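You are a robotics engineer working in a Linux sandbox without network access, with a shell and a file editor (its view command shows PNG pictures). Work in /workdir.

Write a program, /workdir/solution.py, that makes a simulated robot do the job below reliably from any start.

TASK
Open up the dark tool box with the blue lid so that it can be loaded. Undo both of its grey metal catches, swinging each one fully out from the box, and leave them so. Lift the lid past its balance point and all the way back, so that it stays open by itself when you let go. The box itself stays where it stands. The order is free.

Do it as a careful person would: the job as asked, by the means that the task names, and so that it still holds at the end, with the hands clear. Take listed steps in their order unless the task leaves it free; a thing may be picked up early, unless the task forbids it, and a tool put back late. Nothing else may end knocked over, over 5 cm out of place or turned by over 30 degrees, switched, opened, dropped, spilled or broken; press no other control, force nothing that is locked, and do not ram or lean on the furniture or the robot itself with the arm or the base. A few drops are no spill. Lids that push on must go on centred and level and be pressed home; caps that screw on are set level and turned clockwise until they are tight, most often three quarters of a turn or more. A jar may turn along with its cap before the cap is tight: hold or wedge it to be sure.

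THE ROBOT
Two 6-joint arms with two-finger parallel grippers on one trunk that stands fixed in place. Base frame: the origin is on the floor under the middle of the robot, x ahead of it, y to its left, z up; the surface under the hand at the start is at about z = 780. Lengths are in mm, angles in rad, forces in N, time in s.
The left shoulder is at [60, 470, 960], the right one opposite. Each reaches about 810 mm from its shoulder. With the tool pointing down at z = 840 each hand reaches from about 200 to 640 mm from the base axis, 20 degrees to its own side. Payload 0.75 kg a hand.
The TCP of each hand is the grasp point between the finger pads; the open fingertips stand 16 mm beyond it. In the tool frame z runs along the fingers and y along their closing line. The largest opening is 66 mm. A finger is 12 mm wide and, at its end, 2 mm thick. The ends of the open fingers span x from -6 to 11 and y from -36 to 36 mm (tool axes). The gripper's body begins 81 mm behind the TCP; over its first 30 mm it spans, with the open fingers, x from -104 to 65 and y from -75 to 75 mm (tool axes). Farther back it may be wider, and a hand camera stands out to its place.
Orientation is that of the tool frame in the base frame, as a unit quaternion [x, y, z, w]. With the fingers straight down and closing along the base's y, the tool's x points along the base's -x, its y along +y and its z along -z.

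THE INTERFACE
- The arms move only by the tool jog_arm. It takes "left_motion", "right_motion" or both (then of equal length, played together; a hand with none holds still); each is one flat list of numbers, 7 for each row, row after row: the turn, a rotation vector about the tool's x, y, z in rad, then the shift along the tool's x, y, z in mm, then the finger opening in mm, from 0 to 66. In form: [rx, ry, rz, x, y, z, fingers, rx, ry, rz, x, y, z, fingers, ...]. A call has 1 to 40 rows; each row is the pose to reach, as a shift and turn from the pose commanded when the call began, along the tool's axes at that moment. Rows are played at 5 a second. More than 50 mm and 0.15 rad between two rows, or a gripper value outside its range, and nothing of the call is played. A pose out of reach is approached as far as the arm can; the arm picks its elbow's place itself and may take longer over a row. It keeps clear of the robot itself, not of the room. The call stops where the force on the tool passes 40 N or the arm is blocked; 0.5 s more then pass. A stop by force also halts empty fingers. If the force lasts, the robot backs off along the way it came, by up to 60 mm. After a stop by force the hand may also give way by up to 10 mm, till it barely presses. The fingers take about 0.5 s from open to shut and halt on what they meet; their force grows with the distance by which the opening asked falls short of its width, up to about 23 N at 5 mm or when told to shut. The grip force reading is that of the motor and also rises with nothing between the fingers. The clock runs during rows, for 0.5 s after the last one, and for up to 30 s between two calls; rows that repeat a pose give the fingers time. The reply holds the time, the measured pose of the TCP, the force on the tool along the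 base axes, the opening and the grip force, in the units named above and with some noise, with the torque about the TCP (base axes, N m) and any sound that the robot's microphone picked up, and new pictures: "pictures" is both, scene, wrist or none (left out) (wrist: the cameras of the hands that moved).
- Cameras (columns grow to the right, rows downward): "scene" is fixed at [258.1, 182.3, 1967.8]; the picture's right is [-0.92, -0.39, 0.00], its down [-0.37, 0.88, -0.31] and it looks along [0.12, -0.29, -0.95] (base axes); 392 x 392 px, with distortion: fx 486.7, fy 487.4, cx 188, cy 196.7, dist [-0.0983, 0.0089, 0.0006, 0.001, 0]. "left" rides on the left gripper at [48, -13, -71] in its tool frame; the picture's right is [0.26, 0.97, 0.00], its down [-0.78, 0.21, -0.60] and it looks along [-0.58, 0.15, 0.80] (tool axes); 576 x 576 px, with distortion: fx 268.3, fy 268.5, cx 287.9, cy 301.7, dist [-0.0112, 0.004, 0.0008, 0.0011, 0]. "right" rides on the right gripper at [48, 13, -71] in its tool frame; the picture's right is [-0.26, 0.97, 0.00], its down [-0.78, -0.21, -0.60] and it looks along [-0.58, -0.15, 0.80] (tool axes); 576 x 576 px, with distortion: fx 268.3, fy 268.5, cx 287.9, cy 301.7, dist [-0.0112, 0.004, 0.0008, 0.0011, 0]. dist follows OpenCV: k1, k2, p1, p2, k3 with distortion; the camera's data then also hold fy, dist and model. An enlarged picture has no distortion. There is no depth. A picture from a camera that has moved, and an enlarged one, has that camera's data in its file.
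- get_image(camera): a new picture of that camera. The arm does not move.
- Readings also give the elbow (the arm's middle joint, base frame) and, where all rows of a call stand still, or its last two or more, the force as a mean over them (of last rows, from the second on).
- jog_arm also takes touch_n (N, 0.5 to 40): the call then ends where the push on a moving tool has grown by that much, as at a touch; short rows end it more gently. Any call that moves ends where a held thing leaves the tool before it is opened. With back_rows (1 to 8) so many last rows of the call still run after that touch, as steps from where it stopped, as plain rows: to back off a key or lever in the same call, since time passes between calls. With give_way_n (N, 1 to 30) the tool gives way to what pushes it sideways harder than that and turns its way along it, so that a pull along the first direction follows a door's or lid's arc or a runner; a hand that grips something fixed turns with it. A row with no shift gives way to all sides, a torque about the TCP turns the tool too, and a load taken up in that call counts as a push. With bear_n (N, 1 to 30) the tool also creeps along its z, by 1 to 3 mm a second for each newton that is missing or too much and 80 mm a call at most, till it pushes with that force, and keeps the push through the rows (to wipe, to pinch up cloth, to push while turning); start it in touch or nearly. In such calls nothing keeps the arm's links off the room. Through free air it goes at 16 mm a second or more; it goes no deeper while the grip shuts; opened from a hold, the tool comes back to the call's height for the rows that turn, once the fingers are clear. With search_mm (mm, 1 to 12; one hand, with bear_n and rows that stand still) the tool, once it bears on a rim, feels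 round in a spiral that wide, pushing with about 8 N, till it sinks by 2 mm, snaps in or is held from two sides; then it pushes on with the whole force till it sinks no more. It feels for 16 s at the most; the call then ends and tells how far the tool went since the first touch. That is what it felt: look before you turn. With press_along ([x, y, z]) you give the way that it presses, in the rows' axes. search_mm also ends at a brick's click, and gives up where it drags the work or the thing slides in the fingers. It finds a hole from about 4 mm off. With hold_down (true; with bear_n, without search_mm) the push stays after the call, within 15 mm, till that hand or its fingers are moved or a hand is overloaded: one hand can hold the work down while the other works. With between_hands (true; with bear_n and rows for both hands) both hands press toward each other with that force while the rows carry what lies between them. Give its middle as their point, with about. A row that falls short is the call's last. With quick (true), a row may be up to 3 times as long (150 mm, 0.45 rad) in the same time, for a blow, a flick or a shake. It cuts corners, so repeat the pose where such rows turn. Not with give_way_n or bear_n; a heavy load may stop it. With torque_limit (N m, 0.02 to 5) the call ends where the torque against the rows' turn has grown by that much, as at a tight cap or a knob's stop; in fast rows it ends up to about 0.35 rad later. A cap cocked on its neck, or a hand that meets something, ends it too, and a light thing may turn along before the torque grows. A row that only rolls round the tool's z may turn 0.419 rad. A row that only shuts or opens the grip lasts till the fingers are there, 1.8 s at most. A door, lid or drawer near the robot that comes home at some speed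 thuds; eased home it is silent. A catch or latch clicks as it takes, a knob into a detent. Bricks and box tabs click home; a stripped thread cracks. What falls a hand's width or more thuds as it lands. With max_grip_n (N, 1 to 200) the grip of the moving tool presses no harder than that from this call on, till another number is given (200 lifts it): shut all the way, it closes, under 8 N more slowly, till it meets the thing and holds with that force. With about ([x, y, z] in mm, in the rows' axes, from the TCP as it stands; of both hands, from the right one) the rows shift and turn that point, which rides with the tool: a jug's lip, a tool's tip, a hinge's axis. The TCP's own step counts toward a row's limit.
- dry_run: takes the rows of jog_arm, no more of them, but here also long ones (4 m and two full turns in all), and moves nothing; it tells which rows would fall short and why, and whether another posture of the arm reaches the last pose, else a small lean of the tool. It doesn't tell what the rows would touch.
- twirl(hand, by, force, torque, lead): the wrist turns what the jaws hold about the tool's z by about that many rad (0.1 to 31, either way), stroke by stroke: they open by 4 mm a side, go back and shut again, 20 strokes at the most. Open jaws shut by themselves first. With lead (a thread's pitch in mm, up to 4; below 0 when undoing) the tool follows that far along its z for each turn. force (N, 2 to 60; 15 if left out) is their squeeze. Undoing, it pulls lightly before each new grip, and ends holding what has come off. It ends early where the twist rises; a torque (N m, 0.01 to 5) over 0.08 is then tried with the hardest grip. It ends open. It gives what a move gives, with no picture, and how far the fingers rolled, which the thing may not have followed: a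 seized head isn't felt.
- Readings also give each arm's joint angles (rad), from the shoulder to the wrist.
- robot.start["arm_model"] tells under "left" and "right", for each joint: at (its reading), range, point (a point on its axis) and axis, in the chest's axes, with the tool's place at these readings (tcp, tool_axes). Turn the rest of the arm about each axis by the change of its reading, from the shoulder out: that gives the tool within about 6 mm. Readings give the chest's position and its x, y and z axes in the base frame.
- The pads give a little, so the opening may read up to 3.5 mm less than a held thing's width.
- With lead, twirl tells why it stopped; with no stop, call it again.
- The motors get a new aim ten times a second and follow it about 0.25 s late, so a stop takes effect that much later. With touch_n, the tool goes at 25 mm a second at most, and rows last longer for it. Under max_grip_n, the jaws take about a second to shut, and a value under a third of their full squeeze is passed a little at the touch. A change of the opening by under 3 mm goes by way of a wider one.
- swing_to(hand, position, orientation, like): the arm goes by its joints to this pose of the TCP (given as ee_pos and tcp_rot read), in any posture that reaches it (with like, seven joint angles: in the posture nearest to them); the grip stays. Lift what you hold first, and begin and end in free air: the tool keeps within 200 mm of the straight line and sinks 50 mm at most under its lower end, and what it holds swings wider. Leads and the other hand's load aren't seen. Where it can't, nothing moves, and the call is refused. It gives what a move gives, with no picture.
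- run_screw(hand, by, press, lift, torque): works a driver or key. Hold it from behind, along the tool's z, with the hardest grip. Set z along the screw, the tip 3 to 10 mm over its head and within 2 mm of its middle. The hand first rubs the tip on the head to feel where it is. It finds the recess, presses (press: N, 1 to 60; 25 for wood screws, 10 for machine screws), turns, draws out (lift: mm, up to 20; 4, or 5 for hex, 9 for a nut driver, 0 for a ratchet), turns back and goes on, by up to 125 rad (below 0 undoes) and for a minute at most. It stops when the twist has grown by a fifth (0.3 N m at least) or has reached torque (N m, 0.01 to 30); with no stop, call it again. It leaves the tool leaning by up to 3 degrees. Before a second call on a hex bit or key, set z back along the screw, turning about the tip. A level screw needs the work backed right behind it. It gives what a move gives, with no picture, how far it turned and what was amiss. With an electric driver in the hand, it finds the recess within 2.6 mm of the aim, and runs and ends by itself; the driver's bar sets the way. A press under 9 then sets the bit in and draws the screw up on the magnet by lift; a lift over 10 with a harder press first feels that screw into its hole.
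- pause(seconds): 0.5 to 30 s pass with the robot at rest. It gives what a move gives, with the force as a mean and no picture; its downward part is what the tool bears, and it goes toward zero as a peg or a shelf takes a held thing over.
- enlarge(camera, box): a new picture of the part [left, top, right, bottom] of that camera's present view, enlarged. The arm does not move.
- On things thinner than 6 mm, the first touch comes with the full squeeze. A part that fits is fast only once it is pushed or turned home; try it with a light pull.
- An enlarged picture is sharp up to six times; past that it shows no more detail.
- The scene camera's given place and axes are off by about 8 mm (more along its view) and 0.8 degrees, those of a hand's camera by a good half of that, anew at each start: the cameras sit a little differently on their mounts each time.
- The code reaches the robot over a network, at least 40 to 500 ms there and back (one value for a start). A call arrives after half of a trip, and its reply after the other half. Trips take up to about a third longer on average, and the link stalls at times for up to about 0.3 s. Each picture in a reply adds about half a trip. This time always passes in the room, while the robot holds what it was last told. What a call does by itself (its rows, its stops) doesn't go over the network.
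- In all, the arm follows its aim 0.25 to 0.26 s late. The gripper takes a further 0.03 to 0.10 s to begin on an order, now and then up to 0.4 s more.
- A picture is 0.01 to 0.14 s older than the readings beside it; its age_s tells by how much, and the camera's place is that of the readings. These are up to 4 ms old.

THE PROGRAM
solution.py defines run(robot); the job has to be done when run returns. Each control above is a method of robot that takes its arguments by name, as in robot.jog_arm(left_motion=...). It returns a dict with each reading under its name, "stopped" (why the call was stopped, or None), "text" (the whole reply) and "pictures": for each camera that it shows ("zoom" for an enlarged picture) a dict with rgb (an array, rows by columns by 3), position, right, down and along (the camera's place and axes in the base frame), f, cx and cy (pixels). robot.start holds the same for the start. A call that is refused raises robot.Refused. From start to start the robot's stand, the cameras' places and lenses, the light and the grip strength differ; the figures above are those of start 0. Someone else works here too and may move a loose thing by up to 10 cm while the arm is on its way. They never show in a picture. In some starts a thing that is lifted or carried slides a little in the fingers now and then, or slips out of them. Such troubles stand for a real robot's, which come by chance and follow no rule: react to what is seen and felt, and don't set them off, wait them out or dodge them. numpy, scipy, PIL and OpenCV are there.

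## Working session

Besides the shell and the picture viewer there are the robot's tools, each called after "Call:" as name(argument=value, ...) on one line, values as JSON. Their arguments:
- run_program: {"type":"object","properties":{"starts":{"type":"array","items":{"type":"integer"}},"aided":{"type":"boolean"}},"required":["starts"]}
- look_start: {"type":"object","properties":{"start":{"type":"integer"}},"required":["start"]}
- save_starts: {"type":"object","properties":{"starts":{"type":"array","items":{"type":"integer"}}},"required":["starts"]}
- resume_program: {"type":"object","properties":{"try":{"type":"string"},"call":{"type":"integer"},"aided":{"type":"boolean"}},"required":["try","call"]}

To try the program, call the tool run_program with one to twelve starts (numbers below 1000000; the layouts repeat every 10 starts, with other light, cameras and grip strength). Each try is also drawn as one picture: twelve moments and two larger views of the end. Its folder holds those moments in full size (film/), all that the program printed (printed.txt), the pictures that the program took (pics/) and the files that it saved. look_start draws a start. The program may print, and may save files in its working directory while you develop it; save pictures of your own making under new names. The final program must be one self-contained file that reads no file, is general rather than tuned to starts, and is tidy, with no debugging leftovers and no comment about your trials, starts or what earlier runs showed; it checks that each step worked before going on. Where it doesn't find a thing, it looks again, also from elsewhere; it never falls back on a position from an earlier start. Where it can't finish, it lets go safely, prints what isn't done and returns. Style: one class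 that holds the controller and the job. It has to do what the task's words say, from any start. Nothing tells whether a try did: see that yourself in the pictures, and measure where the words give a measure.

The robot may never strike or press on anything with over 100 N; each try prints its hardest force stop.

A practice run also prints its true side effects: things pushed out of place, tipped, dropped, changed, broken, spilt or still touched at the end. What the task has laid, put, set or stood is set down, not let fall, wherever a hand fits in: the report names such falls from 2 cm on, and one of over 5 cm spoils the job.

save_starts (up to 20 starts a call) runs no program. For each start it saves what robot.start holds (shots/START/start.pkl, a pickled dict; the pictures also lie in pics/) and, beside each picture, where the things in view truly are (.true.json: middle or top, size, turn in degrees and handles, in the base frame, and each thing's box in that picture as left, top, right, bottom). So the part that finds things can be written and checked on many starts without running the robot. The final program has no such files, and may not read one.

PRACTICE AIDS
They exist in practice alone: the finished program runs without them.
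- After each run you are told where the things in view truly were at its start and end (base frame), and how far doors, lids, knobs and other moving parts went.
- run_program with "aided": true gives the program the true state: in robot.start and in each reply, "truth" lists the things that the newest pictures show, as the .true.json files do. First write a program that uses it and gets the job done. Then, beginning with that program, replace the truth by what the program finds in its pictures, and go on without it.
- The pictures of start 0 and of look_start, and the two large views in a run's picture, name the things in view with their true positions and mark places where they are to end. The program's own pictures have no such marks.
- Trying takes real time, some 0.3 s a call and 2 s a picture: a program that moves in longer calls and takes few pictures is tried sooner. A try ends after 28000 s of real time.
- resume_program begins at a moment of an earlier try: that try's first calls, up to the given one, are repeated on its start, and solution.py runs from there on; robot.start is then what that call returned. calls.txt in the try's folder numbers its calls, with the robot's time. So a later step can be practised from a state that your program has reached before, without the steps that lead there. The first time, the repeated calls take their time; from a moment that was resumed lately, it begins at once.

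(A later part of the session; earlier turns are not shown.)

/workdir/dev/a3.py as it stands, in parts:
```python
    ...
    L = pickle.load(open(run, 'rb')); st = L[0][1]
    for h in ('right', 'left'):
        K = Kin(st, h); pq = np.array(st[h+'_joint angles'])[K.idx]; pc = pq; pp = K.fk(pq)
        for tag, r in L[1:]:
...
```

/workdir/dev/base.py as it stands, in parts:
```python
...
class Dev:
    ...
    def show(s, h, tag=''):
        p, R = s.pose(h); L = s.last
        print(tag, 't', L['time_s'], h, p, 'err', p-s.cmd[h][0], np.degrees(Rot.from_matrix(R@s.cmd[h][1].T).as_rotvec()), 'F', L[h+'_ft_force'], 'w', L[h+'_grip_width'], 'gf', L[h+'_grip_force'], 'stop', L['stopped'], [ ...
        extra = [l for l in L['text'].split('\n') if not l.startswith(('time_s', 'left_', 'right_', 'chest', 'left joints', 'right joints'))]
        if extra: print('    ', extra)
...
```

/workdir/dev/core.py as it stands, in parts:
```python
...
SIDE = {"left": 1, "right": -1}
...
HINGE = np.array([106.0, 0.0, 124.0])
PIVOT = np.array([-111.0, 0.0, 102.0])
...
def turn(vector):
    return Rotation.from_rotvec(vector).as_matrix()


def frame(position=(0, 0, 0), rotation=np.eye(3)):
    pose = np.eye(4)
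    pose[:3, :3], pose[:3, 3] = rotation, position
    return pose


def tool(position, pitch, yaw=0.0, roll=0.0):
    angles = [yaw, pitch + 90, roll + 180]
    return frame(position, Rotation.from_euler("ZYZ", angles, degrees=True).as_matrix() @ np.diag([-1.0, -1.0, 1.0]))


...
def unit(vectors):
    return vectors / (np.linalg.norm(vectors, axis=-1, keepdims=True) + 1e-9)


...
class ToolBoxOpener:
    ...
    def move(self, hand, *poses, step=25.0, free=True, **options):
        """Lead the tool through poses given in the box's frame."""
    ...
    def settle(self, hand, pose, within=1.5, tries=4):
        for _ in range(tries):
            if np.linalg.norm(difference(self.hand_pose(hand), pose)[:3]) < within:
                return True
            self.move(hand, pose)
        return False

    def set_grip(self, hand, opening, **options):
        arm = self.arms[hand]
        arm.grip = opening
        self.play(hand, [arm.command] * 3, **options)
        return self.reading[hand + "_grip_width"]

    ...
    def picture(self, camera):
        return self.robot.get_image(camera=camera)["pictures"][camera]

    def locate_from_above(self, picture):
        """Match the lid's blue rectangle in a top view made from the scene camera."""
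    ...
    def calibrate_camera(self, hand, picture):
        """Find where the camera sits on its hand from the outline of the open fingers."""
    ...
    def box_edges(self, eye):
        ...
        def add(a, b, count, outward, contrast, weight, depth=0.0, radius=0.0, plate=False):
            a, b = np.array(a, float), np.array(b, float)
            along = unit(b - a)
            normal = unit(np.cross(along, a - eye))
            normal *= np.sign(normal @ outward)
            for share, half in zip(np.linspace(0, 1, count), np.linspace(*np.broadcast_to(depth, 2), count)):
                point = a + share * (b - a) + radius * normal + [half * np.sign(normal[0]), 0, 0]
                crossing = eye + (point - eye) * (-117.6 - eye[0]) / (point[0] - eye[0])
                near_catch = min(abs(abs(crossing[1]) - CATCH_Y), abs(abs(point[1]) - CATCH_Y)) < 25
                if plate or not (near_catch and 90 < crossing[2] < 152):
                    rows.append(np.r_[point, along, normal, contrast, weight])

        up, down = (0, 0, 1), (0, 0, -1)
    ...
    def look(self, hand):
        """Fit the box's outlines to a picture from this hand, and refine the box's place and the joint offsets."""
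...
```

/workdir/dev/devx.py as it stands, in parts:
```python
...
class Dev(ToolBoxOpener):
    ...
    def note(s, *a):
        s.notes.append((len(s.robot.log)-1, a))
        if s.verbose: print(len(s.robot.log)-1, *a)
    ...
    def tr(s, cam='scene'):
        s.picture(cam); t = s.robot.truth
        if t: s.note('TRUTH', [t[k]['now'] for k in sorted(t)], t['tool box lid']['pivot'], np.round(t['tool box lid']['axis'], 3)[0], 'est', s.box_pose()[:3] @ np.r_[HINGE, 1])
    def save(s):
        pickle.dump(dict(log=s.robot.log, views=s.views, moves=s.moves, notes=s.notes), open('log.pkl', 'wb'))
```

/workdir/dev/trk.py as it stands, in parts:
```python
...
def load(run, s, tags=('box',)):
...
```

View /workdir/m.png

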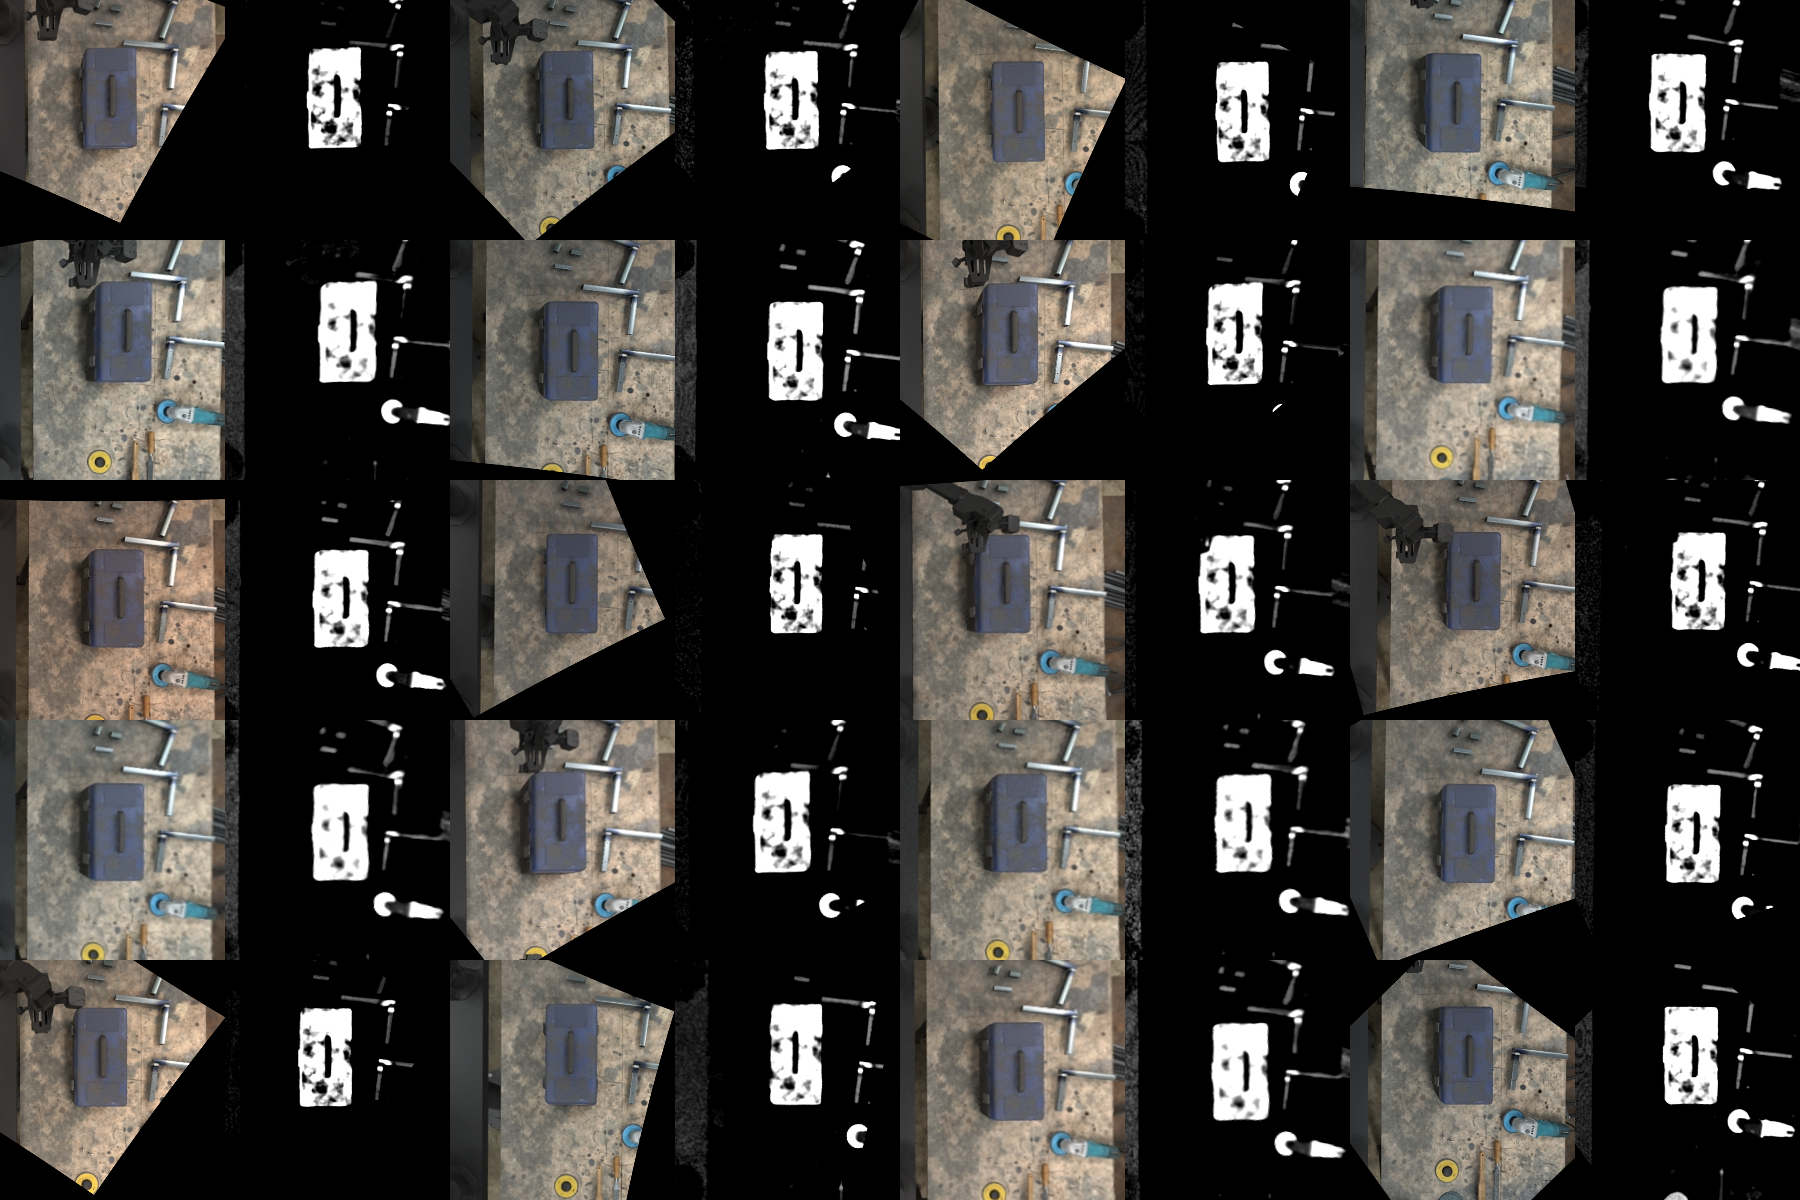

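```bash
cd /workdir; cat > dev/show.py <<'EOF'
import sys, pickle, numpy as np, cv2
# show.py run cols size [call numbers... | from:to]
run, cols, sz = sys.argv[1], int(sys.argv[2]), int(sys.argv[3])
L = pickle.load(open(f'/workdir/runs/{run}/log.pkl', 'rb')); V = {v[0]: v for v in L['views']}
sel = []
for a in sys.argv[4:]:
    sel += list(range(*map(int, a.split(':')))) if ':' in a else [int(a)]
ims = []
for i, (name, kw, rep) in enumerate(L['log']):
    if (sel and i not in sel) or (not sel and i == 0): continue
    for c, p in (rep.get('pictures') or {}).items():
        k = sz/p['rgb'].shape[1]
        im = cv2.resize((255*(p['rgb']/255)**.7).astype(np.uint8), (sz, sz), interpolation=cv2.INTER_CUBIC if k > 1 else cv2.INTER_AREA)
        if i in V and c == V[i][1]:
            for u, a in zip(V[i][4]['uv'], V[i][4]['across']): cv2.line(im, tuple(((u+.5)*k).astype(int)), tuple(((u+.5)*k+4*a).astype(int)), (255, 0, 0), 1)
        if c != 'scene' and p['down'][2] > 0: im = np.ascontiguousarray(im[::-1, ::-1])
        cv2.putText(im, f'{i} {c}', (5, 18), 0, .6, (255, 255, 0), 2); ims.append(im)
while len(ims) % cols: ims.append(0*ims[0])
cv2.imwrite('/workdir/m.png', np.vstack([np.hstack(ims[i:i+cols]) for i in range(0, len(ims), cols)])[..., ::-1])
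EOF
python3 dev/show.py 007_start1 4 450 2 4 6 12 16 18 24 28 30 32 34 35
```

```text
(no output)
```

View /workdir/m.png

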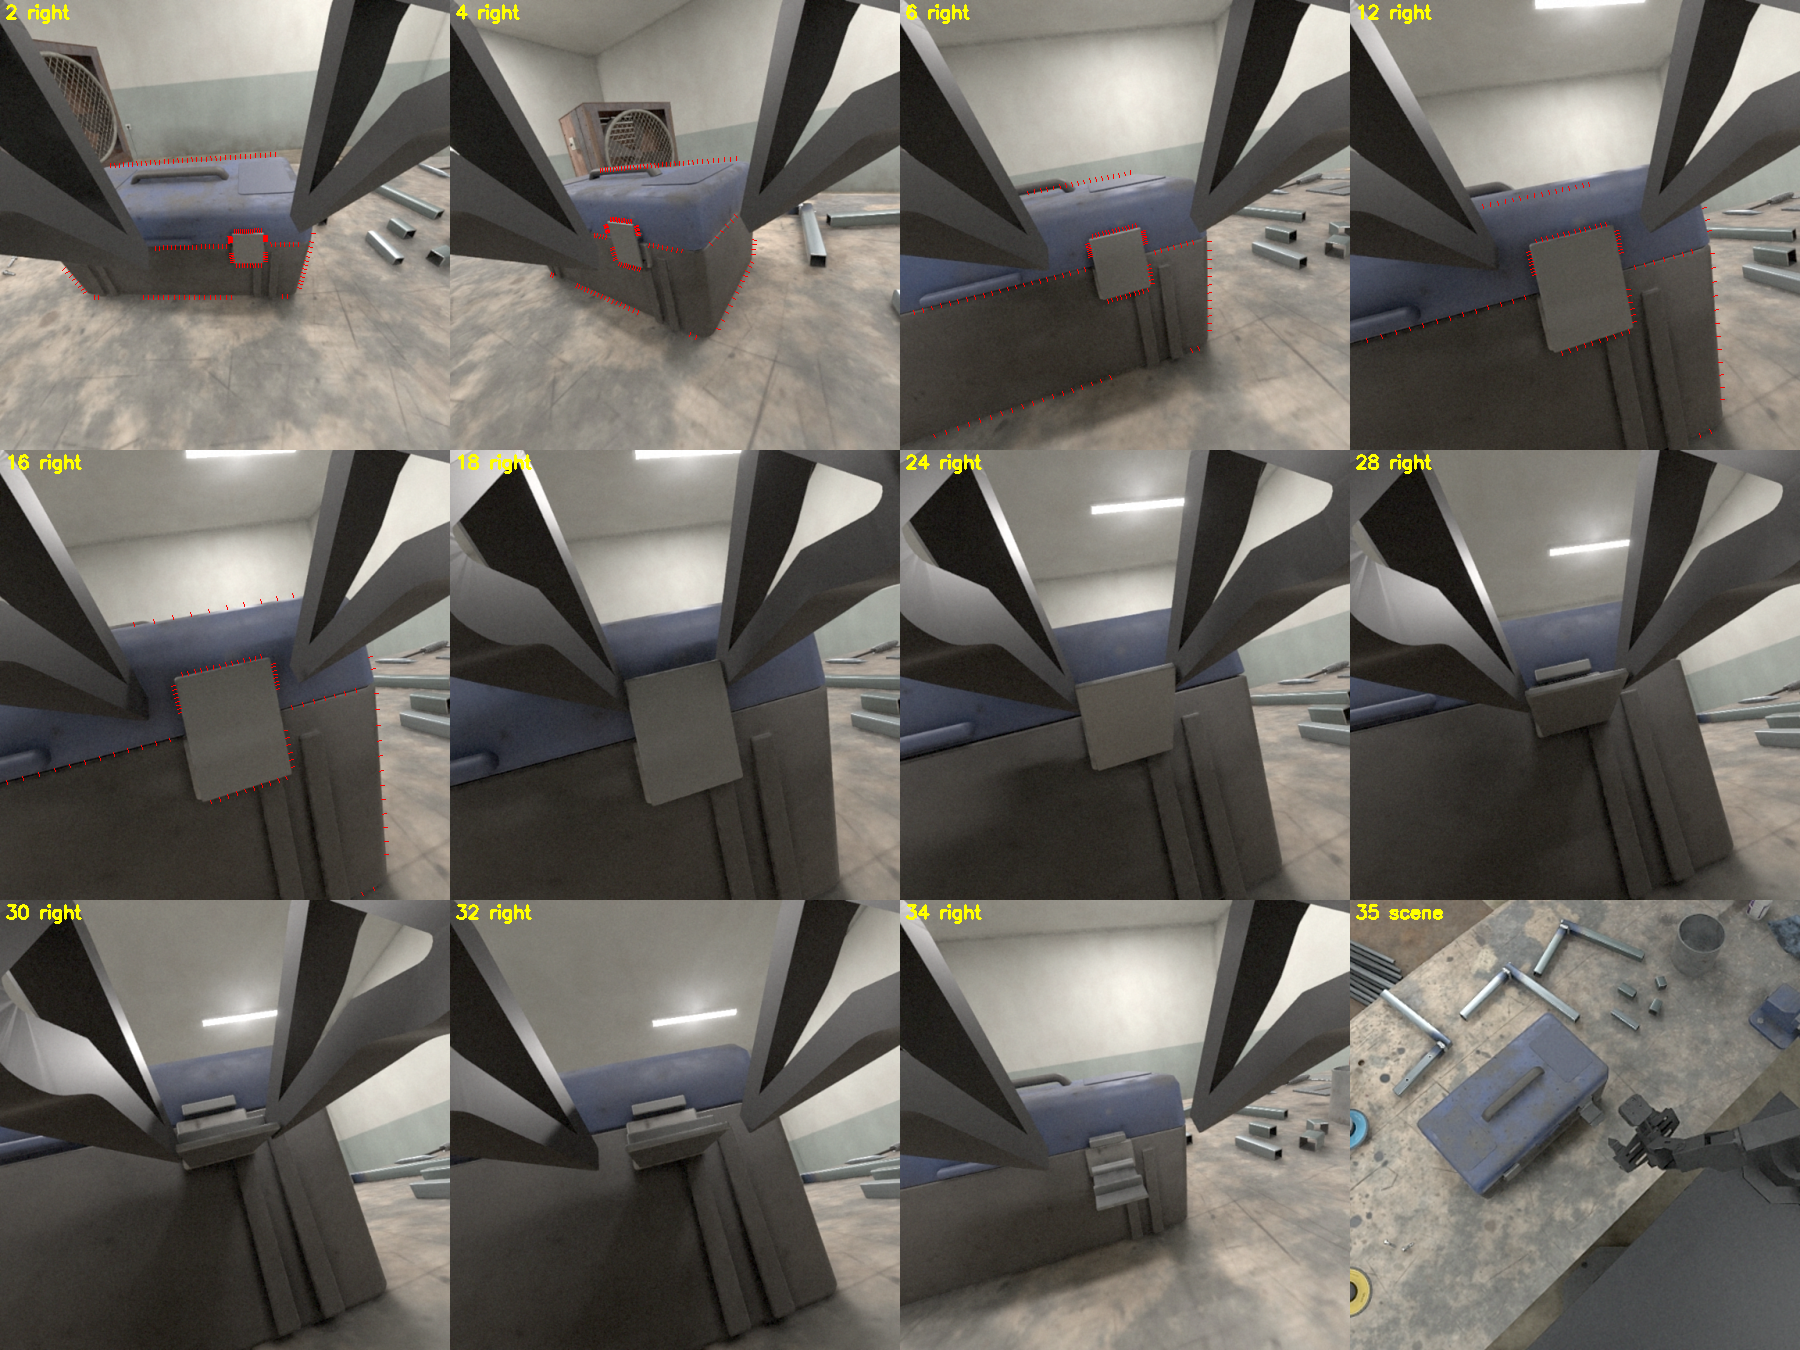

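```bash
cd /workdir/dev; python3 - <<'EOF'
s=open('core.py').read()
old=s[s.index("            normal = unit(np.cross(along, a - eye))"):s.index("                crossing = eye")]
new='''            for share, half in zip(np.linspace(0, 1, count), np.linspace(*np.broadcast_to(depth, 2), count)):
                point = core = a + share * (b - a)
                for _ in range(3):
                    normal = unit(np.cross(along, point - eye))
                    normal *= np.sign(normal @ outward)
                    point = core + radius * normal + [half * np.sign(normal[0]), 0, 0]
'''
open('core.py','w').write(s.replace(old,new))
EOF
cat > e6.py <<'EOF'

def catches(d):
    robot = d.robot
    for h in SIDE: d.calibrate_camera(h, robot.start['pictures'][h])
    d.locate_from_above(robot.start['pictures']['scene'])
    for h in ('left', 'right'):
        sg = SIDE[h]
        for p in (tool((-240, sg*112, 270), 70, -sg*15), tool((-190, sg*240, 200), 55, -sg*45), tool((-190, sg*112, 180), 50)):
            d.move(h, p); d.look(h)
        y = sg*112
        def grasp(a, r=41., back=0.):
            c = PIVOT+[0, y, 0]+turn([0, -np.radians(a), 0])@np.array([-5., 0, r])
            return tool(c, 40-a*.25)@frame((-4, 0, -11-back))
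        d.move(h, grasp(0, back=15)); d.settle(h, grasp(0, back=15)); d.look(h)
        d.move(h, grasp(0), step=5); d.settle(h, grasp(0))
        d.note('grip', d.set_grip(h, 0, max_grip_n=12), d.reading[h+'_grip_force'])
        d.move(h, *[grasp(a) for a in np.arange(6, 95, 6)], step=6, free=False)
        d.set_grip(h, 66); d.catch_shut[h] = False
        d.move(h, grasp(90, back=25), tool((-220, y, 180), 50)); d.look(h); d.tr(h)
        if h == 'left': d.move(h, tool((-250, 400, 330), 80))
def on_lid(angle, d, h, y):
    return HINGE+turn([0, np.radians(angle), 0])@np.array([-d, 0, h])+[0, y, 0]
def tip(p, pitch, yaw=0):
    return tool(p, pitch, yaw)@frame((1, 0, -16))
def run(robot):
    d = Dev(robot)
    try:
        catches(d)
        h = 'right'
        d.move(h, tool((-200, 0, 160), 35, 15)); d.look(h)
        p = tip((-120, 0, 117), 12, 10)
        d.move(h, p); d.look(h); d.set_grip(h, 0); d.settle(h, p); d.tr(h)
        d.move(h, tip((-104, 0, 117), 12, 10), step=4, free=False); d.tr(h)
        for x, z in ((-103, 125), (-103, 133), (-102, 143), (-92, 150), (-72, 158)):
            d.move(h, tip((x, 0, z), 12, 10), step=4, free=False); d.tr(h)
        p = on_lid(25, 210, 0, 0)+[28, 0, -20]
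        d.move(h, tip(p, 15, 10), step=10, free=False); d.tr(h); d.tr()
        d.move(h, tip(p+[0, -160, 0], 15, 0), step=15, free=False); d.tr(h)
        d.set_grip(h, 50); d.tr(h)
        d.move(h, tip(p+[0, -198, 0], 15, 0), step=8, free=False); d.tr(h)
        for a in (40, 55):
            d.move(h, tip(on_lid(a, 210, 0, -198)+[30, 0, -11], 0), step=10, free=False); d.tr(h)
        d.tr()
    finally:
        d.save()
EOF
cat core.py devx.py e6.py > ../solution.py
```

```text
(no output)
```

Call:
run_program(starts=[1], aided=true)

```text
start 1: the program ran to its end; ended at 101 s after 70 calls; force stops 0; side effects: none; picture: runs/008_start1/film.png
truly, at the start (base frame, mm): left tool box catch middle [466.0, 12.0, 901.0], turned to 0.0 degrees (shut 0.0, open 90.0); right tool box catch middle [466.0, -212.0, 901.0], turned to 0.0 degrees (shut 0.0, open 90.0); tool box lid middle [578.0, -100.0, 947.0], turned to -0.0 degrees (shut 0.0, open 105.0); socket switch middle [324.0, 695.0, 834.0], turned to 10.0 degrees (shut -10.0, open 10.0); grinder plug middle [325.0, 780.0, 842.0], turned 90.0 degrees; fine grinding disc middle [548.0, 470.0, 789.0], turned 120.0 degrees
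truly, at the end (base frame, mm): left tool box catch middle [486.0, 12.0, 879.0], turned to 89.5 degrees (shut 0.0, open 90.0); right tool box catch middle [485.0, -212.0, 879.0], turned to 89.1 degrees (shut 0.0, open 90.0); tool box lid middle [613.0, -100.0, 947.0], turned to -0.0 degrees (shut 0.0, open 105.0); tool box middle [615.0, -100.0, 841.0], turned -90.0 degrees; tube offcut middle [645.0, -550.0, 792.0], turned -170.0 degrees; steel bracket middle [793.0, -291.0, 793.0], turned 97.0 degrees; tube offcut middle [560.0, -570.0, 792.0], turned 110.0 degrees; small bolt middle [531.0, 299.0, 784.0], turned 170.0 degrees; small bolt middle [564.0, 327.0, 784.0], turned 110.0 degrees; tube offcut middle [600.0, -635.0, 792.0], turned 150.0 degrees; fine grinding disc middle [548.0, 470.0, 789.0], turned 120.0 degrees
truly, parts that move: left tool box catch turns from 0 (shut) to 90 (open) degrees: 0 at the start, 0 to 89.5 on the way, 89.5 at the end; right tool box catch turns from 0 (shut) to 90 (open) degrees: 0 at the start, 0 to 89.1 on the way, 89.1 at the end; tool box lid turns from 0 (shut) to 105 (open) degrees: -0 at the start, -0 to 18.8 on the way, -0 at the end; socket switch turns from -10 (shut) to 10 (open) degrees: 10 at the start, 10 to 10 on the way, 10 at the end
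.3] err [-0.5  0.5 -1.9] [-0.2  0.1  0.1] F [5.3, 10.7, -9.4] w 0.0  
43 move right [-135.6   -2.8  119.3] err [-0.7  1.  -1.5] [-0.1  0.2  0.2] F [3.8, 10.7, -10.6] w 0.0  
44 TRUTH [89.3, 89.0, -0.0] [686.0, -99.0, 904.0] 0.0 est [686.7 -97.6 903.5]
45 move right [-119.6   -2.8  119.3] err [-1.7  2.1  1.3] [0.1 0.1 0.1] F [-13.2, -12.3, 6.0] w 0.0  
46 TRUTH [89.3, 89.0, -0.0] [686.0, -99.0, 904.0] 0.01 est [686.7 -97.6 903.5]
47 move right [-118.6   -2.8  127.3] err [-2.2  2.8 -3.4] [-0.3  0.6  0.4] F [-0.4, 6.1, -14.1] w 0.0  
48 TRUTH [89.3, 89.0, 0.2] [686.0, -99.0, 904.0] 0.01 est [686.7 -97.6 903.5]
49 move right [-118.6   -2.8  135.3] err [-1.6  1.8 -4.5] [-0.4  0.5  0.3] F [7.4, 14.5, -13.5] w 0.0  
50 TRUTH [89.3, 89.0, 1.9] [686.0, -99.0, 904.0] 0.01 est [686.7 -97.6 903.5]
51 move right [-117.6   -2.8  145.3] err [-2.9  1.5 -6.6] [-0.8  0.8  0.6] F [5.4, 13.7, -12.7] w 0.0  
52 TRUTH [89.4, 89.0, 3.9] [686.0, -99.0, 904.0] 0.01 est [686.7 -97.6 903.5]
53 move right [-107.6   -2.8  152.3] err [-3.5  3.7 -4.5] [-0.6  0.9  0.4] F [-5.4, 1.9, -13.0] w 0.0  
54 TRUTH [89.4, 89.1, 6.3] [695.0, -99.0, 904.0] 0.01 est [686.7 -97.6 903.5]
55 move right [-87.6  -2.8 160.3] err [-4.6  4.2 -1.7] [-0.3  0.5  0.7] F [-6.8, 0.0, -9.8] w 0.0  
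56 TRUTH [89.4, 89.1, 9.3] [712.0, -99.0, 904.0] 0.01 est [686.7 -97.6 903.5]
57 move right [-71.8  -2.7 195.9] err [-4.6  4.9 -2.4] [-0.2  0.5  1. ] F [-6.9, 0.9, -11.2] w 0.0  
58 TRUTH [89.4, 89.1, 18.8] [719.0, -98.0, 904.0] 0.02 est [686.7 -97.6 903.5]
59 TRUTH [89.4, 89.1, 18.8] [719.0, -98.0, 904.0] 0.02 est [686.7 -97.6 903.5]
60 move right [ -72.  -160.   195.9] err [-1.5  1.   2.6] [ 0.5 -0.1 -0. ] F [11.0, 9.7, -6.4] w 0.0  heard: thud
61 TRUTH [89.5, 89.1, -0.0] [721.0, -100.0, 904.0] 0.0 est [686.7 -97.6 903.5]
63 TRUTH [89.5, 89.1, -0.0] [721.0, -100.0, 904.0] 0.0 est [686.7 -97.6 903.5]
64 move right [ -72.  -198.   195.9] err [-0.1  1.7  1.4] [ 0.7  0.1 -0.1] F [10.5, 9.6, -7.8] w 49.7  
65 TRUTH [89.5, 89.1, -0.0] [721.0, -100.0, 904.0] 0.0 est [686.7 -97.6 903.5]
66 move right [ -40.9 -198.   247. ] err [-1.  -0.5  0.6] [-0.   0.2  0.1] F [-11.1, -5.2, 3.9] w 49.7  
67 TRUTH [89.5, 89.1, -0.0] [721.0, -100.0, 904.0] 0.0 est [686.7 -97.6 903.5]
68 move right [  -0.5 -198.   284. ] err [-0.5 -0.4  0.8] [ 0.2  0.4 -0. ] F [-11.7, -5.0, 1.7] w 49.7  
69 TRUTH [89.5, 89.1, -0.0] [721.0, -100.0, 904.0] 0.0 est [686.7 -97.6 903.5]
70 TRUTH [89.5, 89.1, -0.0] [721.0, -100.0, 904.0] 0.0 est [686.7 -97.6 903.5]
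```

```bash
cd /workdir; cat $(ls -d runs/* | tail -1)/printed.txt
```

```text
0 mount left [-4.   4.7  5. ] [-0.2 -0.3 -0.3] 0.97
0 mount right [-0.2 -1.4  6.5] [-0.4 -0.1  0.1] 0.76
1 move left [-240.  112.  270.] err [-0.2 -0.  -1.7] [ 0.5 -0.3  0.2] F [-7.4, 20.4, -8.8] w 65.9  
2 look left [-14.1   3.7   1.2] [ 2.2 -2.  -4. ] 143 0.95 3.5
3 move left [-190.  240.  200.] err [ 0.2 -0.4  1. ] [ 0.2 -0.2  0.1] F [10.0, -12.7, 0.5] w 65.9  
4 look left [-1.9  2.7  0.8] [ 0.2 -0.7 -0. ] 140 0.81 1.5
5 move left [-190.  112.  180.] err [1.1 0.7 0.4] [ 0.2 -0.2  0.1] F [-7.0, 18.1, -2.4] w 65.9  
6 look left [-0.2  0.4 -1.8] [ 0.2  0.1 -0.2] 118 0.86 0.9
7 move left [-133.3  112.   162.8] err [ 0.9 -1.2 -0.2] [-0.4  0.3 -0. ] F [-9.1, 18.0, -0.6] w 65.9  
8 move left [-133.3  112.   162.8] err [ 1.1  0.4 -0.5] [0.1 0.2 0.2] F [10.1, -18.6, -2.2] w 65.9  
9 look left [-1.2 -0.3  0.3] [-0.1 -0.1 -0.3] 92 0.81 1.3
10 move left [-121.9  112.   153.1] err [0.3 0.1 0.6] [ 0.6 -0.1 -0.4] F [-10.7, 16.3, 1.4] w 65.9  
11 grip 40.0 11.3
12 move left [-161.3  112.   104.1] err [-0.9  0.6 -1.2] [ 0.  -0.  -0.1] F [-0.5, -0.2, 6.3] w 40.0  
14 move left [-220.  112.  180.] err [-2.7 -0.4 -3.2] [ 0.1  0.2 -0.1] F [-0.6, 1.4, -9.0] w 65.9  
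15 look left [0.1 0.  0.4] [ 0.  -0.1 -0. ] 73 0.92 0.2
16 TRUTH [89.2, 0.0, -0.0] [685.0, -100.0, 904.0] 0.0 est [689.3 -94.3 903. ]
17 move left [-250.  400.  330.] err [-3.3 -1.6  1.4] [-0.6 -0.6 -0.2] F [0.8, -1.9, -6.5] w 65.9  
18 move right [-240. -112.  270.] err [-0.7 -0.9  2.5] [ 0.3 -0.5  0.3] F [9.4, 12.9, 5.4] w 65.9  
19 look right [5.  6.1 0.6] [-0.8 -0.7  2.1] 158 0.91 1.6
20 move right [-190. -240.  200.] err [-1.3  1.8  2.2] [ 0.8 -0.3  0.1] F [-0.3, 0.9, 7.8] w 65.9  
21 look right [-1.3 -1.6 -1.4] [-0.4 -0.4  0. ] 141 0.81 1.3
22 move right [-190. -112.  180.] err [ 1.1 -0.3  0.7] [ 0.5 -0.3 -0.1] F [-6.8, -10.8, -1.6] w 65.9  
23 look right [ 0.2 -0.3  0.4] [-0.2 -0.1 -0.1] 124 0.89 0.6
24 move right [-133.3 -112.   162.8] err [0.9 1.3 1.1] [ 0.   0.1 -0.1] F [-10.0, -8.7, 2.5] w 65.9  
25 move right [-133.3 -112.   162.8] err [1.5 2.1 1.7] [ 0.5 -0.2 -0.2] F [9.6, 12.2, -5.2] w 65.9  
26 move right [-133.3 -112.   162.8] err [ 0.2  0.6 -0.5] [ 0.2 -0.  -0.2] F [9.8, 13.2, -3.1] w 65.9  
27 look right [ 0.6 -1.2 -0.2] [-0.2 -0.  -0.2] 93 0.85 1.6
28 move right [-121.9 -112.   153.1] err [-0.6 -0.5  0.8] [0.1 0.  0. ] F [-9.7, -7.6, 2.5] w 65.9  
29 grip 40.0 11.7
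30 move right [-161.3 -112.   104.1] err [0.6 1.2 2. ] [ 0.1 -0.4  0.2] F [0.1, 0.6, 6.9] w 40.0  
32 move right [-220. -112.  180.] err [ 1.1 -1.5  1.1] [-0.1 -0.6 -0. ] F [0.3, 0.7, -10.2] w 65.9  
33 look right [ 0.  -0.7 -0.3] [-0.2 -0.1 -0.1] 81 0.83 0.4
34 TRUTH [89.3, 89.0, -0.0] [686.0, -99.0, 904.0] 0.0 est [686.7 -97.6 903.4]
35 move right [-200.    0.  160.] err [-0.8  2.1  0.8] [ 0.2 -0.4  0.1] F [-3.3, -8.0, 4.2] w 65.9  
36 look right [-0.1  0.2  0.3] [ 0.1 -0.1  0. ] 86 0.7 0.1
37 move right [-135.6   -2.8  119.3] err [ 1.5 -2.2 -0.4] [-0.3 -0.2 -0.3] F [-6.1, -10.2, 7.3] w 65.9  
40 move right [-135.6   -2.8  119.3] err [-0.1 -0.2 -1.6] [-0.2  0.1 -0.2] F [0.5, -0.6, -10.2] w 0.0  
41 move right [-135.6   -2.8  119.3] err [-0.2  0.9 -1.4] [-0.1  0.   0.1] F [5.5, 11.5, -11.1] w 0.0  
42 move right [-135.6   -2.8  119.3] err [-0.5  0.5 -1.9] [-0.2  0.1  0.1] F [5.3, 10.7, -9.4] w 0.0  
43 move right [-135.6   -2.8  119.3] err [-0.7  1.  -1.5] [-0.1  0.2  0.2] F [3.8, 10.7, -10.6] w 0.0  
44 TRUTH [89.3, 89.0, -0.0] [686.0, -99.0, 904.0] 0.0 est [686.7 -97.6 903.5]
45 move right [-119.6   -2.8  119.3] err [-1.7  2.1  1.3] [0.1 0.1 0.1] F [-13.2, -12.3, 6.0] w 0.0  
46 TRUTH [89.3, 89.0, -0.0] [686.0, -99.0, 904.0] 0.01 est [686.7 -97.6 903.5]
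47 move right [-118.6   -2.8  127.3] err [-2.2  2.8 -3.4] [-0.3  0.6  0.4] F [-0.4, 6.1, -14.1] w 0.0  
48 TRUTH [89.3, 89.0, 0.2] [686.0, -99.0, 904.0] 0.01 est [686.7 -97.6 903.5]
49 move right [-118.6   -2.8  135.3] err [-1.6  1.8 -4.5] [-0.4  0.5  0.3] F [7.4, 14.5, -13.5] w 0.0  
50 TRUTH [89.3, 89.0, 1.9] [686.0, -99.0, 904.0] 0.01 est [686.7 -97.6 903.5]
51 move right [-117.6   -2.8  145.3] err [-2.9  1.5 -6.6] [-0.8  0.8  0.6] F [5.4, 13.7, -12.7] w 0.0  
52 TRUTH [89.4, 89.0, 3.9] [686.0, -99.0, 904.0] 0.01 est [686.7 -97.6 903.5]
53 move right [-107.6   -2.8  152.3] err [-3.5  3.7 -4.5] [-0.6  0.9  0.4] F [-5.4, 1.9, -13.0] w 0.0  
54 TRUTH [89.4, 89.1, 6.3] [695.0, -99.0, 904.0] 0.01 est [686.7 -97.6 903.5]
55 move right [-87.6  -2.8 160.3] err [-4.6  4.2 -1.7] [-0.3  0.5  0.7] F [-6.8, 0.0, -9.8] w 0.0  
56 TRUTH [89.4, 89.1, 9.3] [712.0, -99.0, 904.0] 0.01 est [686.7 -97.6 903.5]
57 move right [-71.8  -2.7 195.9] err [-4.6  4.9 -2.4] [-0.2  0.5  1. ] F [-6.9, 0.9, -11.2] w 0.0  
58 TRUTH [89.4, 89.1, 18.8] [719.0, -98.0, 904.0] 0.02 est [686.7 -97.6 903.5]
59 TRUTH [89.4, 89.1, 18.8] [719.0, -98.0, 904.0] 0.02 est [686.7 -97.6 903.5]
60 move right [ -72.  -160.   195.9] err [-1.5  1.   2.6] [ 0.5 -0.1 -0. ] F [11.0, 9.7, -6.4] w 0.0  heard: thud
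61 TRUTH [89.5, 89.1, -0.0] [721.0, -100.0, 904.0] 0.0 est [686.7 -97.6 903.5]
63 TRUTH [89.5, 89.1, -0.0] [721.0, -100.0, 904.0] 0.0 est [686.7 -97.6 903.5]
64 move right [ -72.  -198.   195.9] err [-0.1  1.7  1.4] [ 0.7  0.1 -0.1] F [10.5, 9.6, -7.8] w 49.7  
65 TRUTH [89.5, 89.1, -0.0] [721.0, -100.0, 904.0] 0.0 est [686.7 -97.6 903.5]
66 move right [ -40.9 -198.   247. ] err [-1.  -0.5  0.6] [-0.   0.2  0.1] F [-11.1, -5.2, 3.9] w 49.7  
67 TRUTH [89.5, 89.1, -0.0] [721.0, -100.0, 904.0] 0.0 est [686.7 -97.6 903.5]
68 move right [  -0.5 -198.   284. ] err [-0.5 -0.4  0.8] [ 0.2  0.4 -0. ] F [-11.7, -5.0, 1.7] w 49.7  
69 TRUTH [89.5, 89.1, -0.0] [721.0, -100.0, 904.0] 0.0 est [686.7 -97.6 903.5]
70 TRUTH [89.5, 89.1, -0.0] [721.0, -100.0, 904.0] 0.0 est [686.7 -97.6 903.5]
```

```bash
cd /workdir; python3 dev/show.py 008_start1 4 450 36 38 44 46 48 50 52 54 56 58 59 61
```

```text
(no output)
```

View /workdir/m.png

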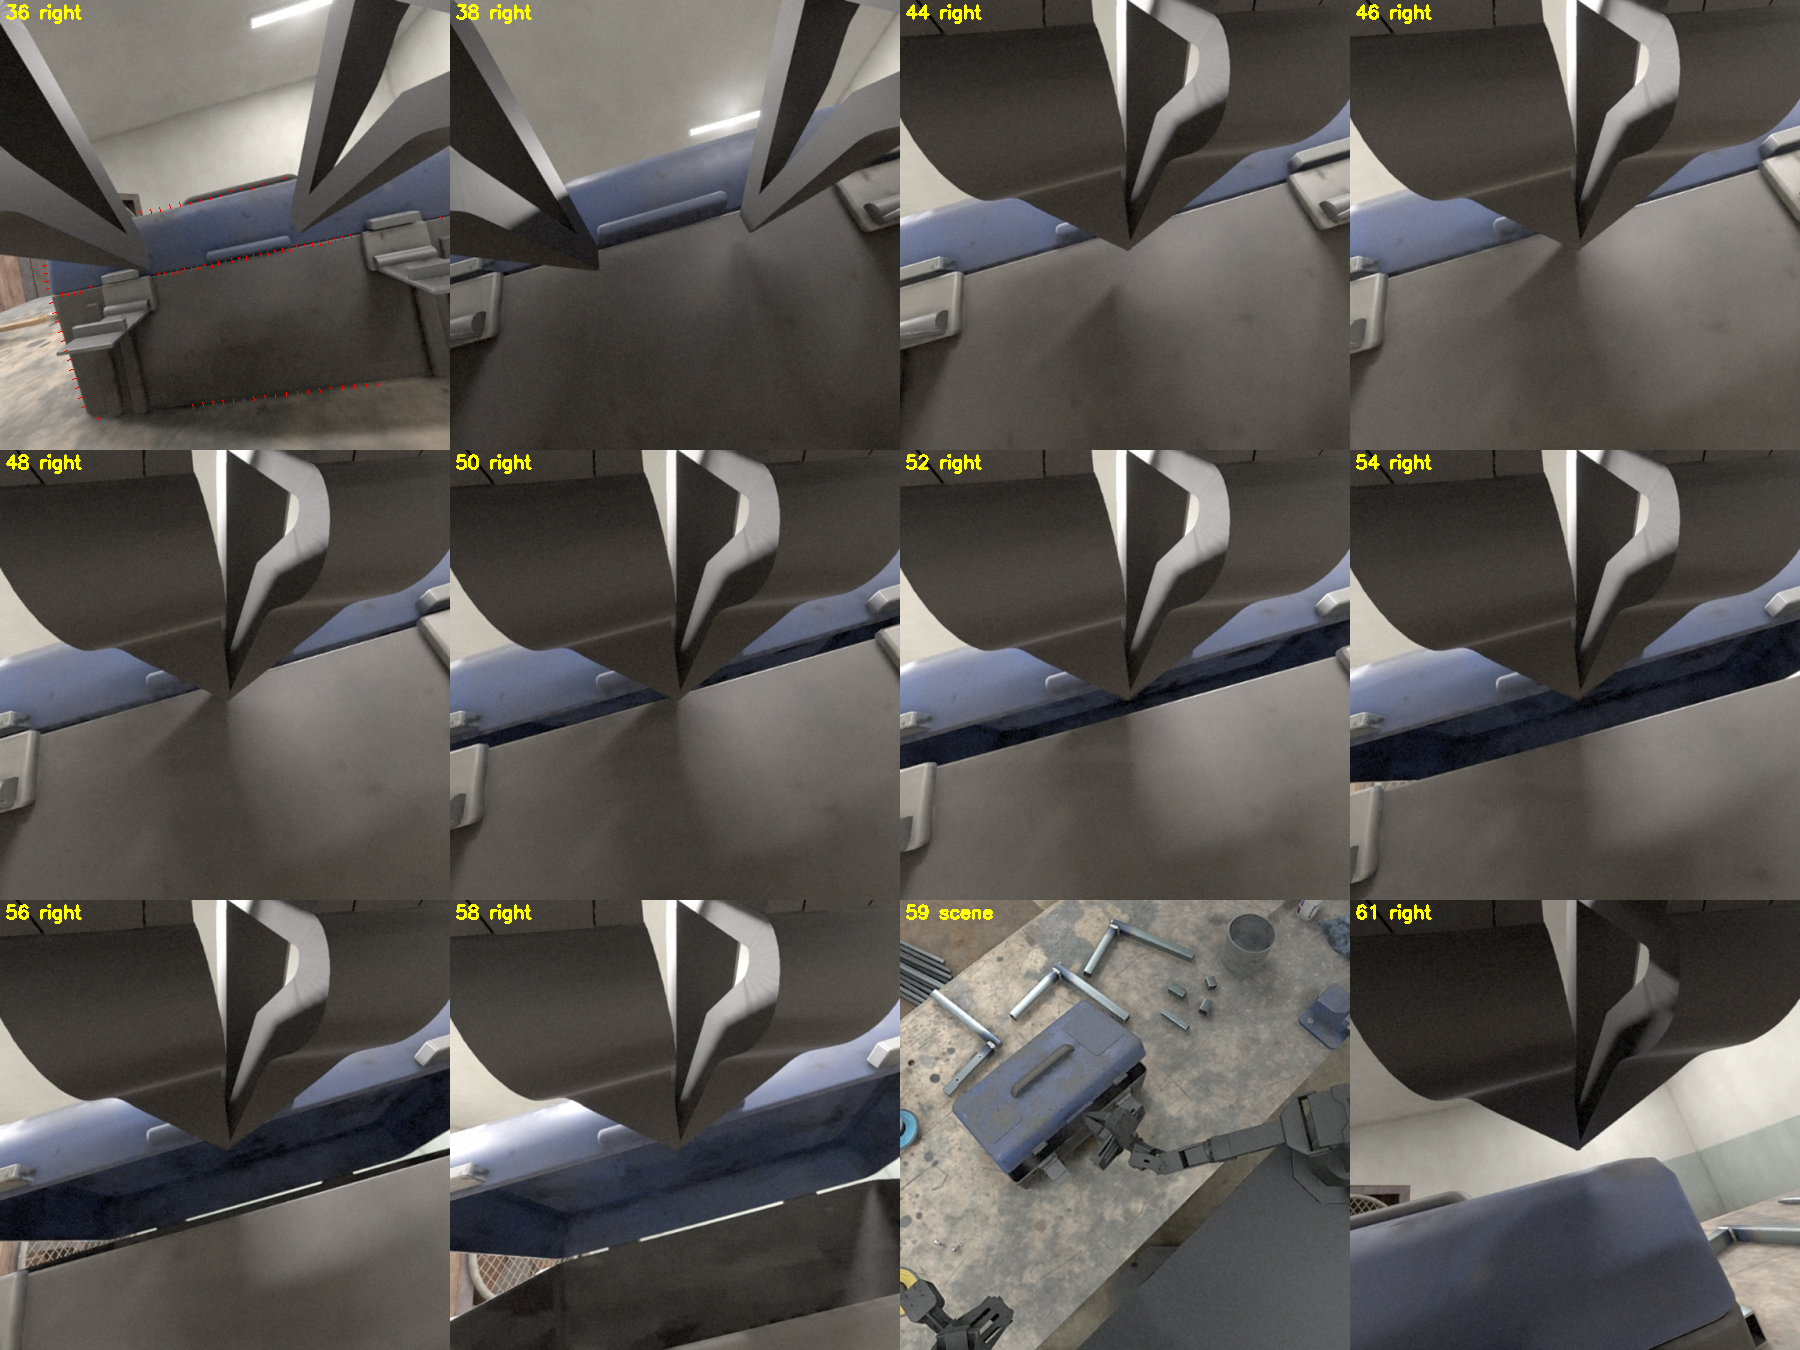

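```bash
cd /workdir/dev; python3 - <<'EOF'
s=open('e6.py').read()
s=s[:s.index('def run(robot)')]
s=s.replace("for h in ('left', 'right'):\n        sg","for h in ('right', 'left'):\n        sg").replace("if h == 'left': d.move(h, tool((-250, 400, 330), 80))","if h == 'right': d.move(h, tool((-190, -250, 220), 30))")
open('e6h.py','w').write(s)
EOF
cat > e7.py <<'EOF'
def run(robot):
    d = Dev(robot); d.verbose = False
    try:
        catches(d); d.verbose = True
        h = 'left'; y = 15
        d.move(h, tool((-200, 40, 160), 35, -20)); d.look(h)
        p = tip((-120, y, 114), 10, -18)
        d.move(h, p); d.set_grip(h, 0); d.settle(h, p, within=2.5); d.tr(h)
        d.move(h, tip((-104.5, y, 115), 10, -18), step=4, free=False); d.tr(h)
        for a in (3, 10, 16, 22):
            d.move(h, tip(on_lid(a, 210.5, -2, y), 10, -18), step=6, free=False); d.tr(h)
        d.tr('right'); d.tr()
        h = 'right'; y = -198
        def under(a, pitch, deep=30, below=0):
            return tool(on_lid(a, 210, 0, y)-[0, 0, below], pitch)@frame((1+.358*deep, 0, deep-16))
        d.set_grip(h, 46)
        d.move(h, under(21, 5, 30, 18)@frame((0, 0, -70))); d.tr(h)
        d.move(h, under(21, 5, 30, 18), step=10); d.tr(h)
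        d.move(h, under(22, 5), under(28, 3), step=6, free=False); d.tr(h)
        d.move('left', tip((-170, 60, 190), 10, -18), tool((-220, 250, 260), 40, -30)); d.tr('left')
        for a, pitch in ((40, -2), (50, -6), (58, -10)):
            d.move(h, under(a, pitch), step=8, free=False); d.tr(h)
        d.tr('left'); d.tr()
        d.note('grip', d.set_grip(h, 0, max_grip_n=10), d.reading[h+'_grip_force']); d.tr(h)
        c = (under(58, -10)@np.array([4, 0, 12, 1]))[:3]-HINGE
        def held(a):
            return tool(HINGE+turn([0, np.radians(a-58), 0])@c, -10+(a-58)*.35)@frame((-4, 0, -12))
        for a in (66, 74, 82, 90, 98, 102, 105):
            d.move(h, held(a), step=6, free=False); d.tr(h)
        d.set_grip(h, 40); d.tr(h)
        d.move(h, held(105)@frame((0, 0, -80))); d.tr(h)
        d.move(h, tool((-220, -200, 280), 55, 25)); d.set_grip(h, 66); d.tr(h); d.tr('left'); d.tr()
    finally:
        d.save()
EOF
cat core.py devx.py e6h.py e7.py > ../solution.py
```

```text
(no output)
```

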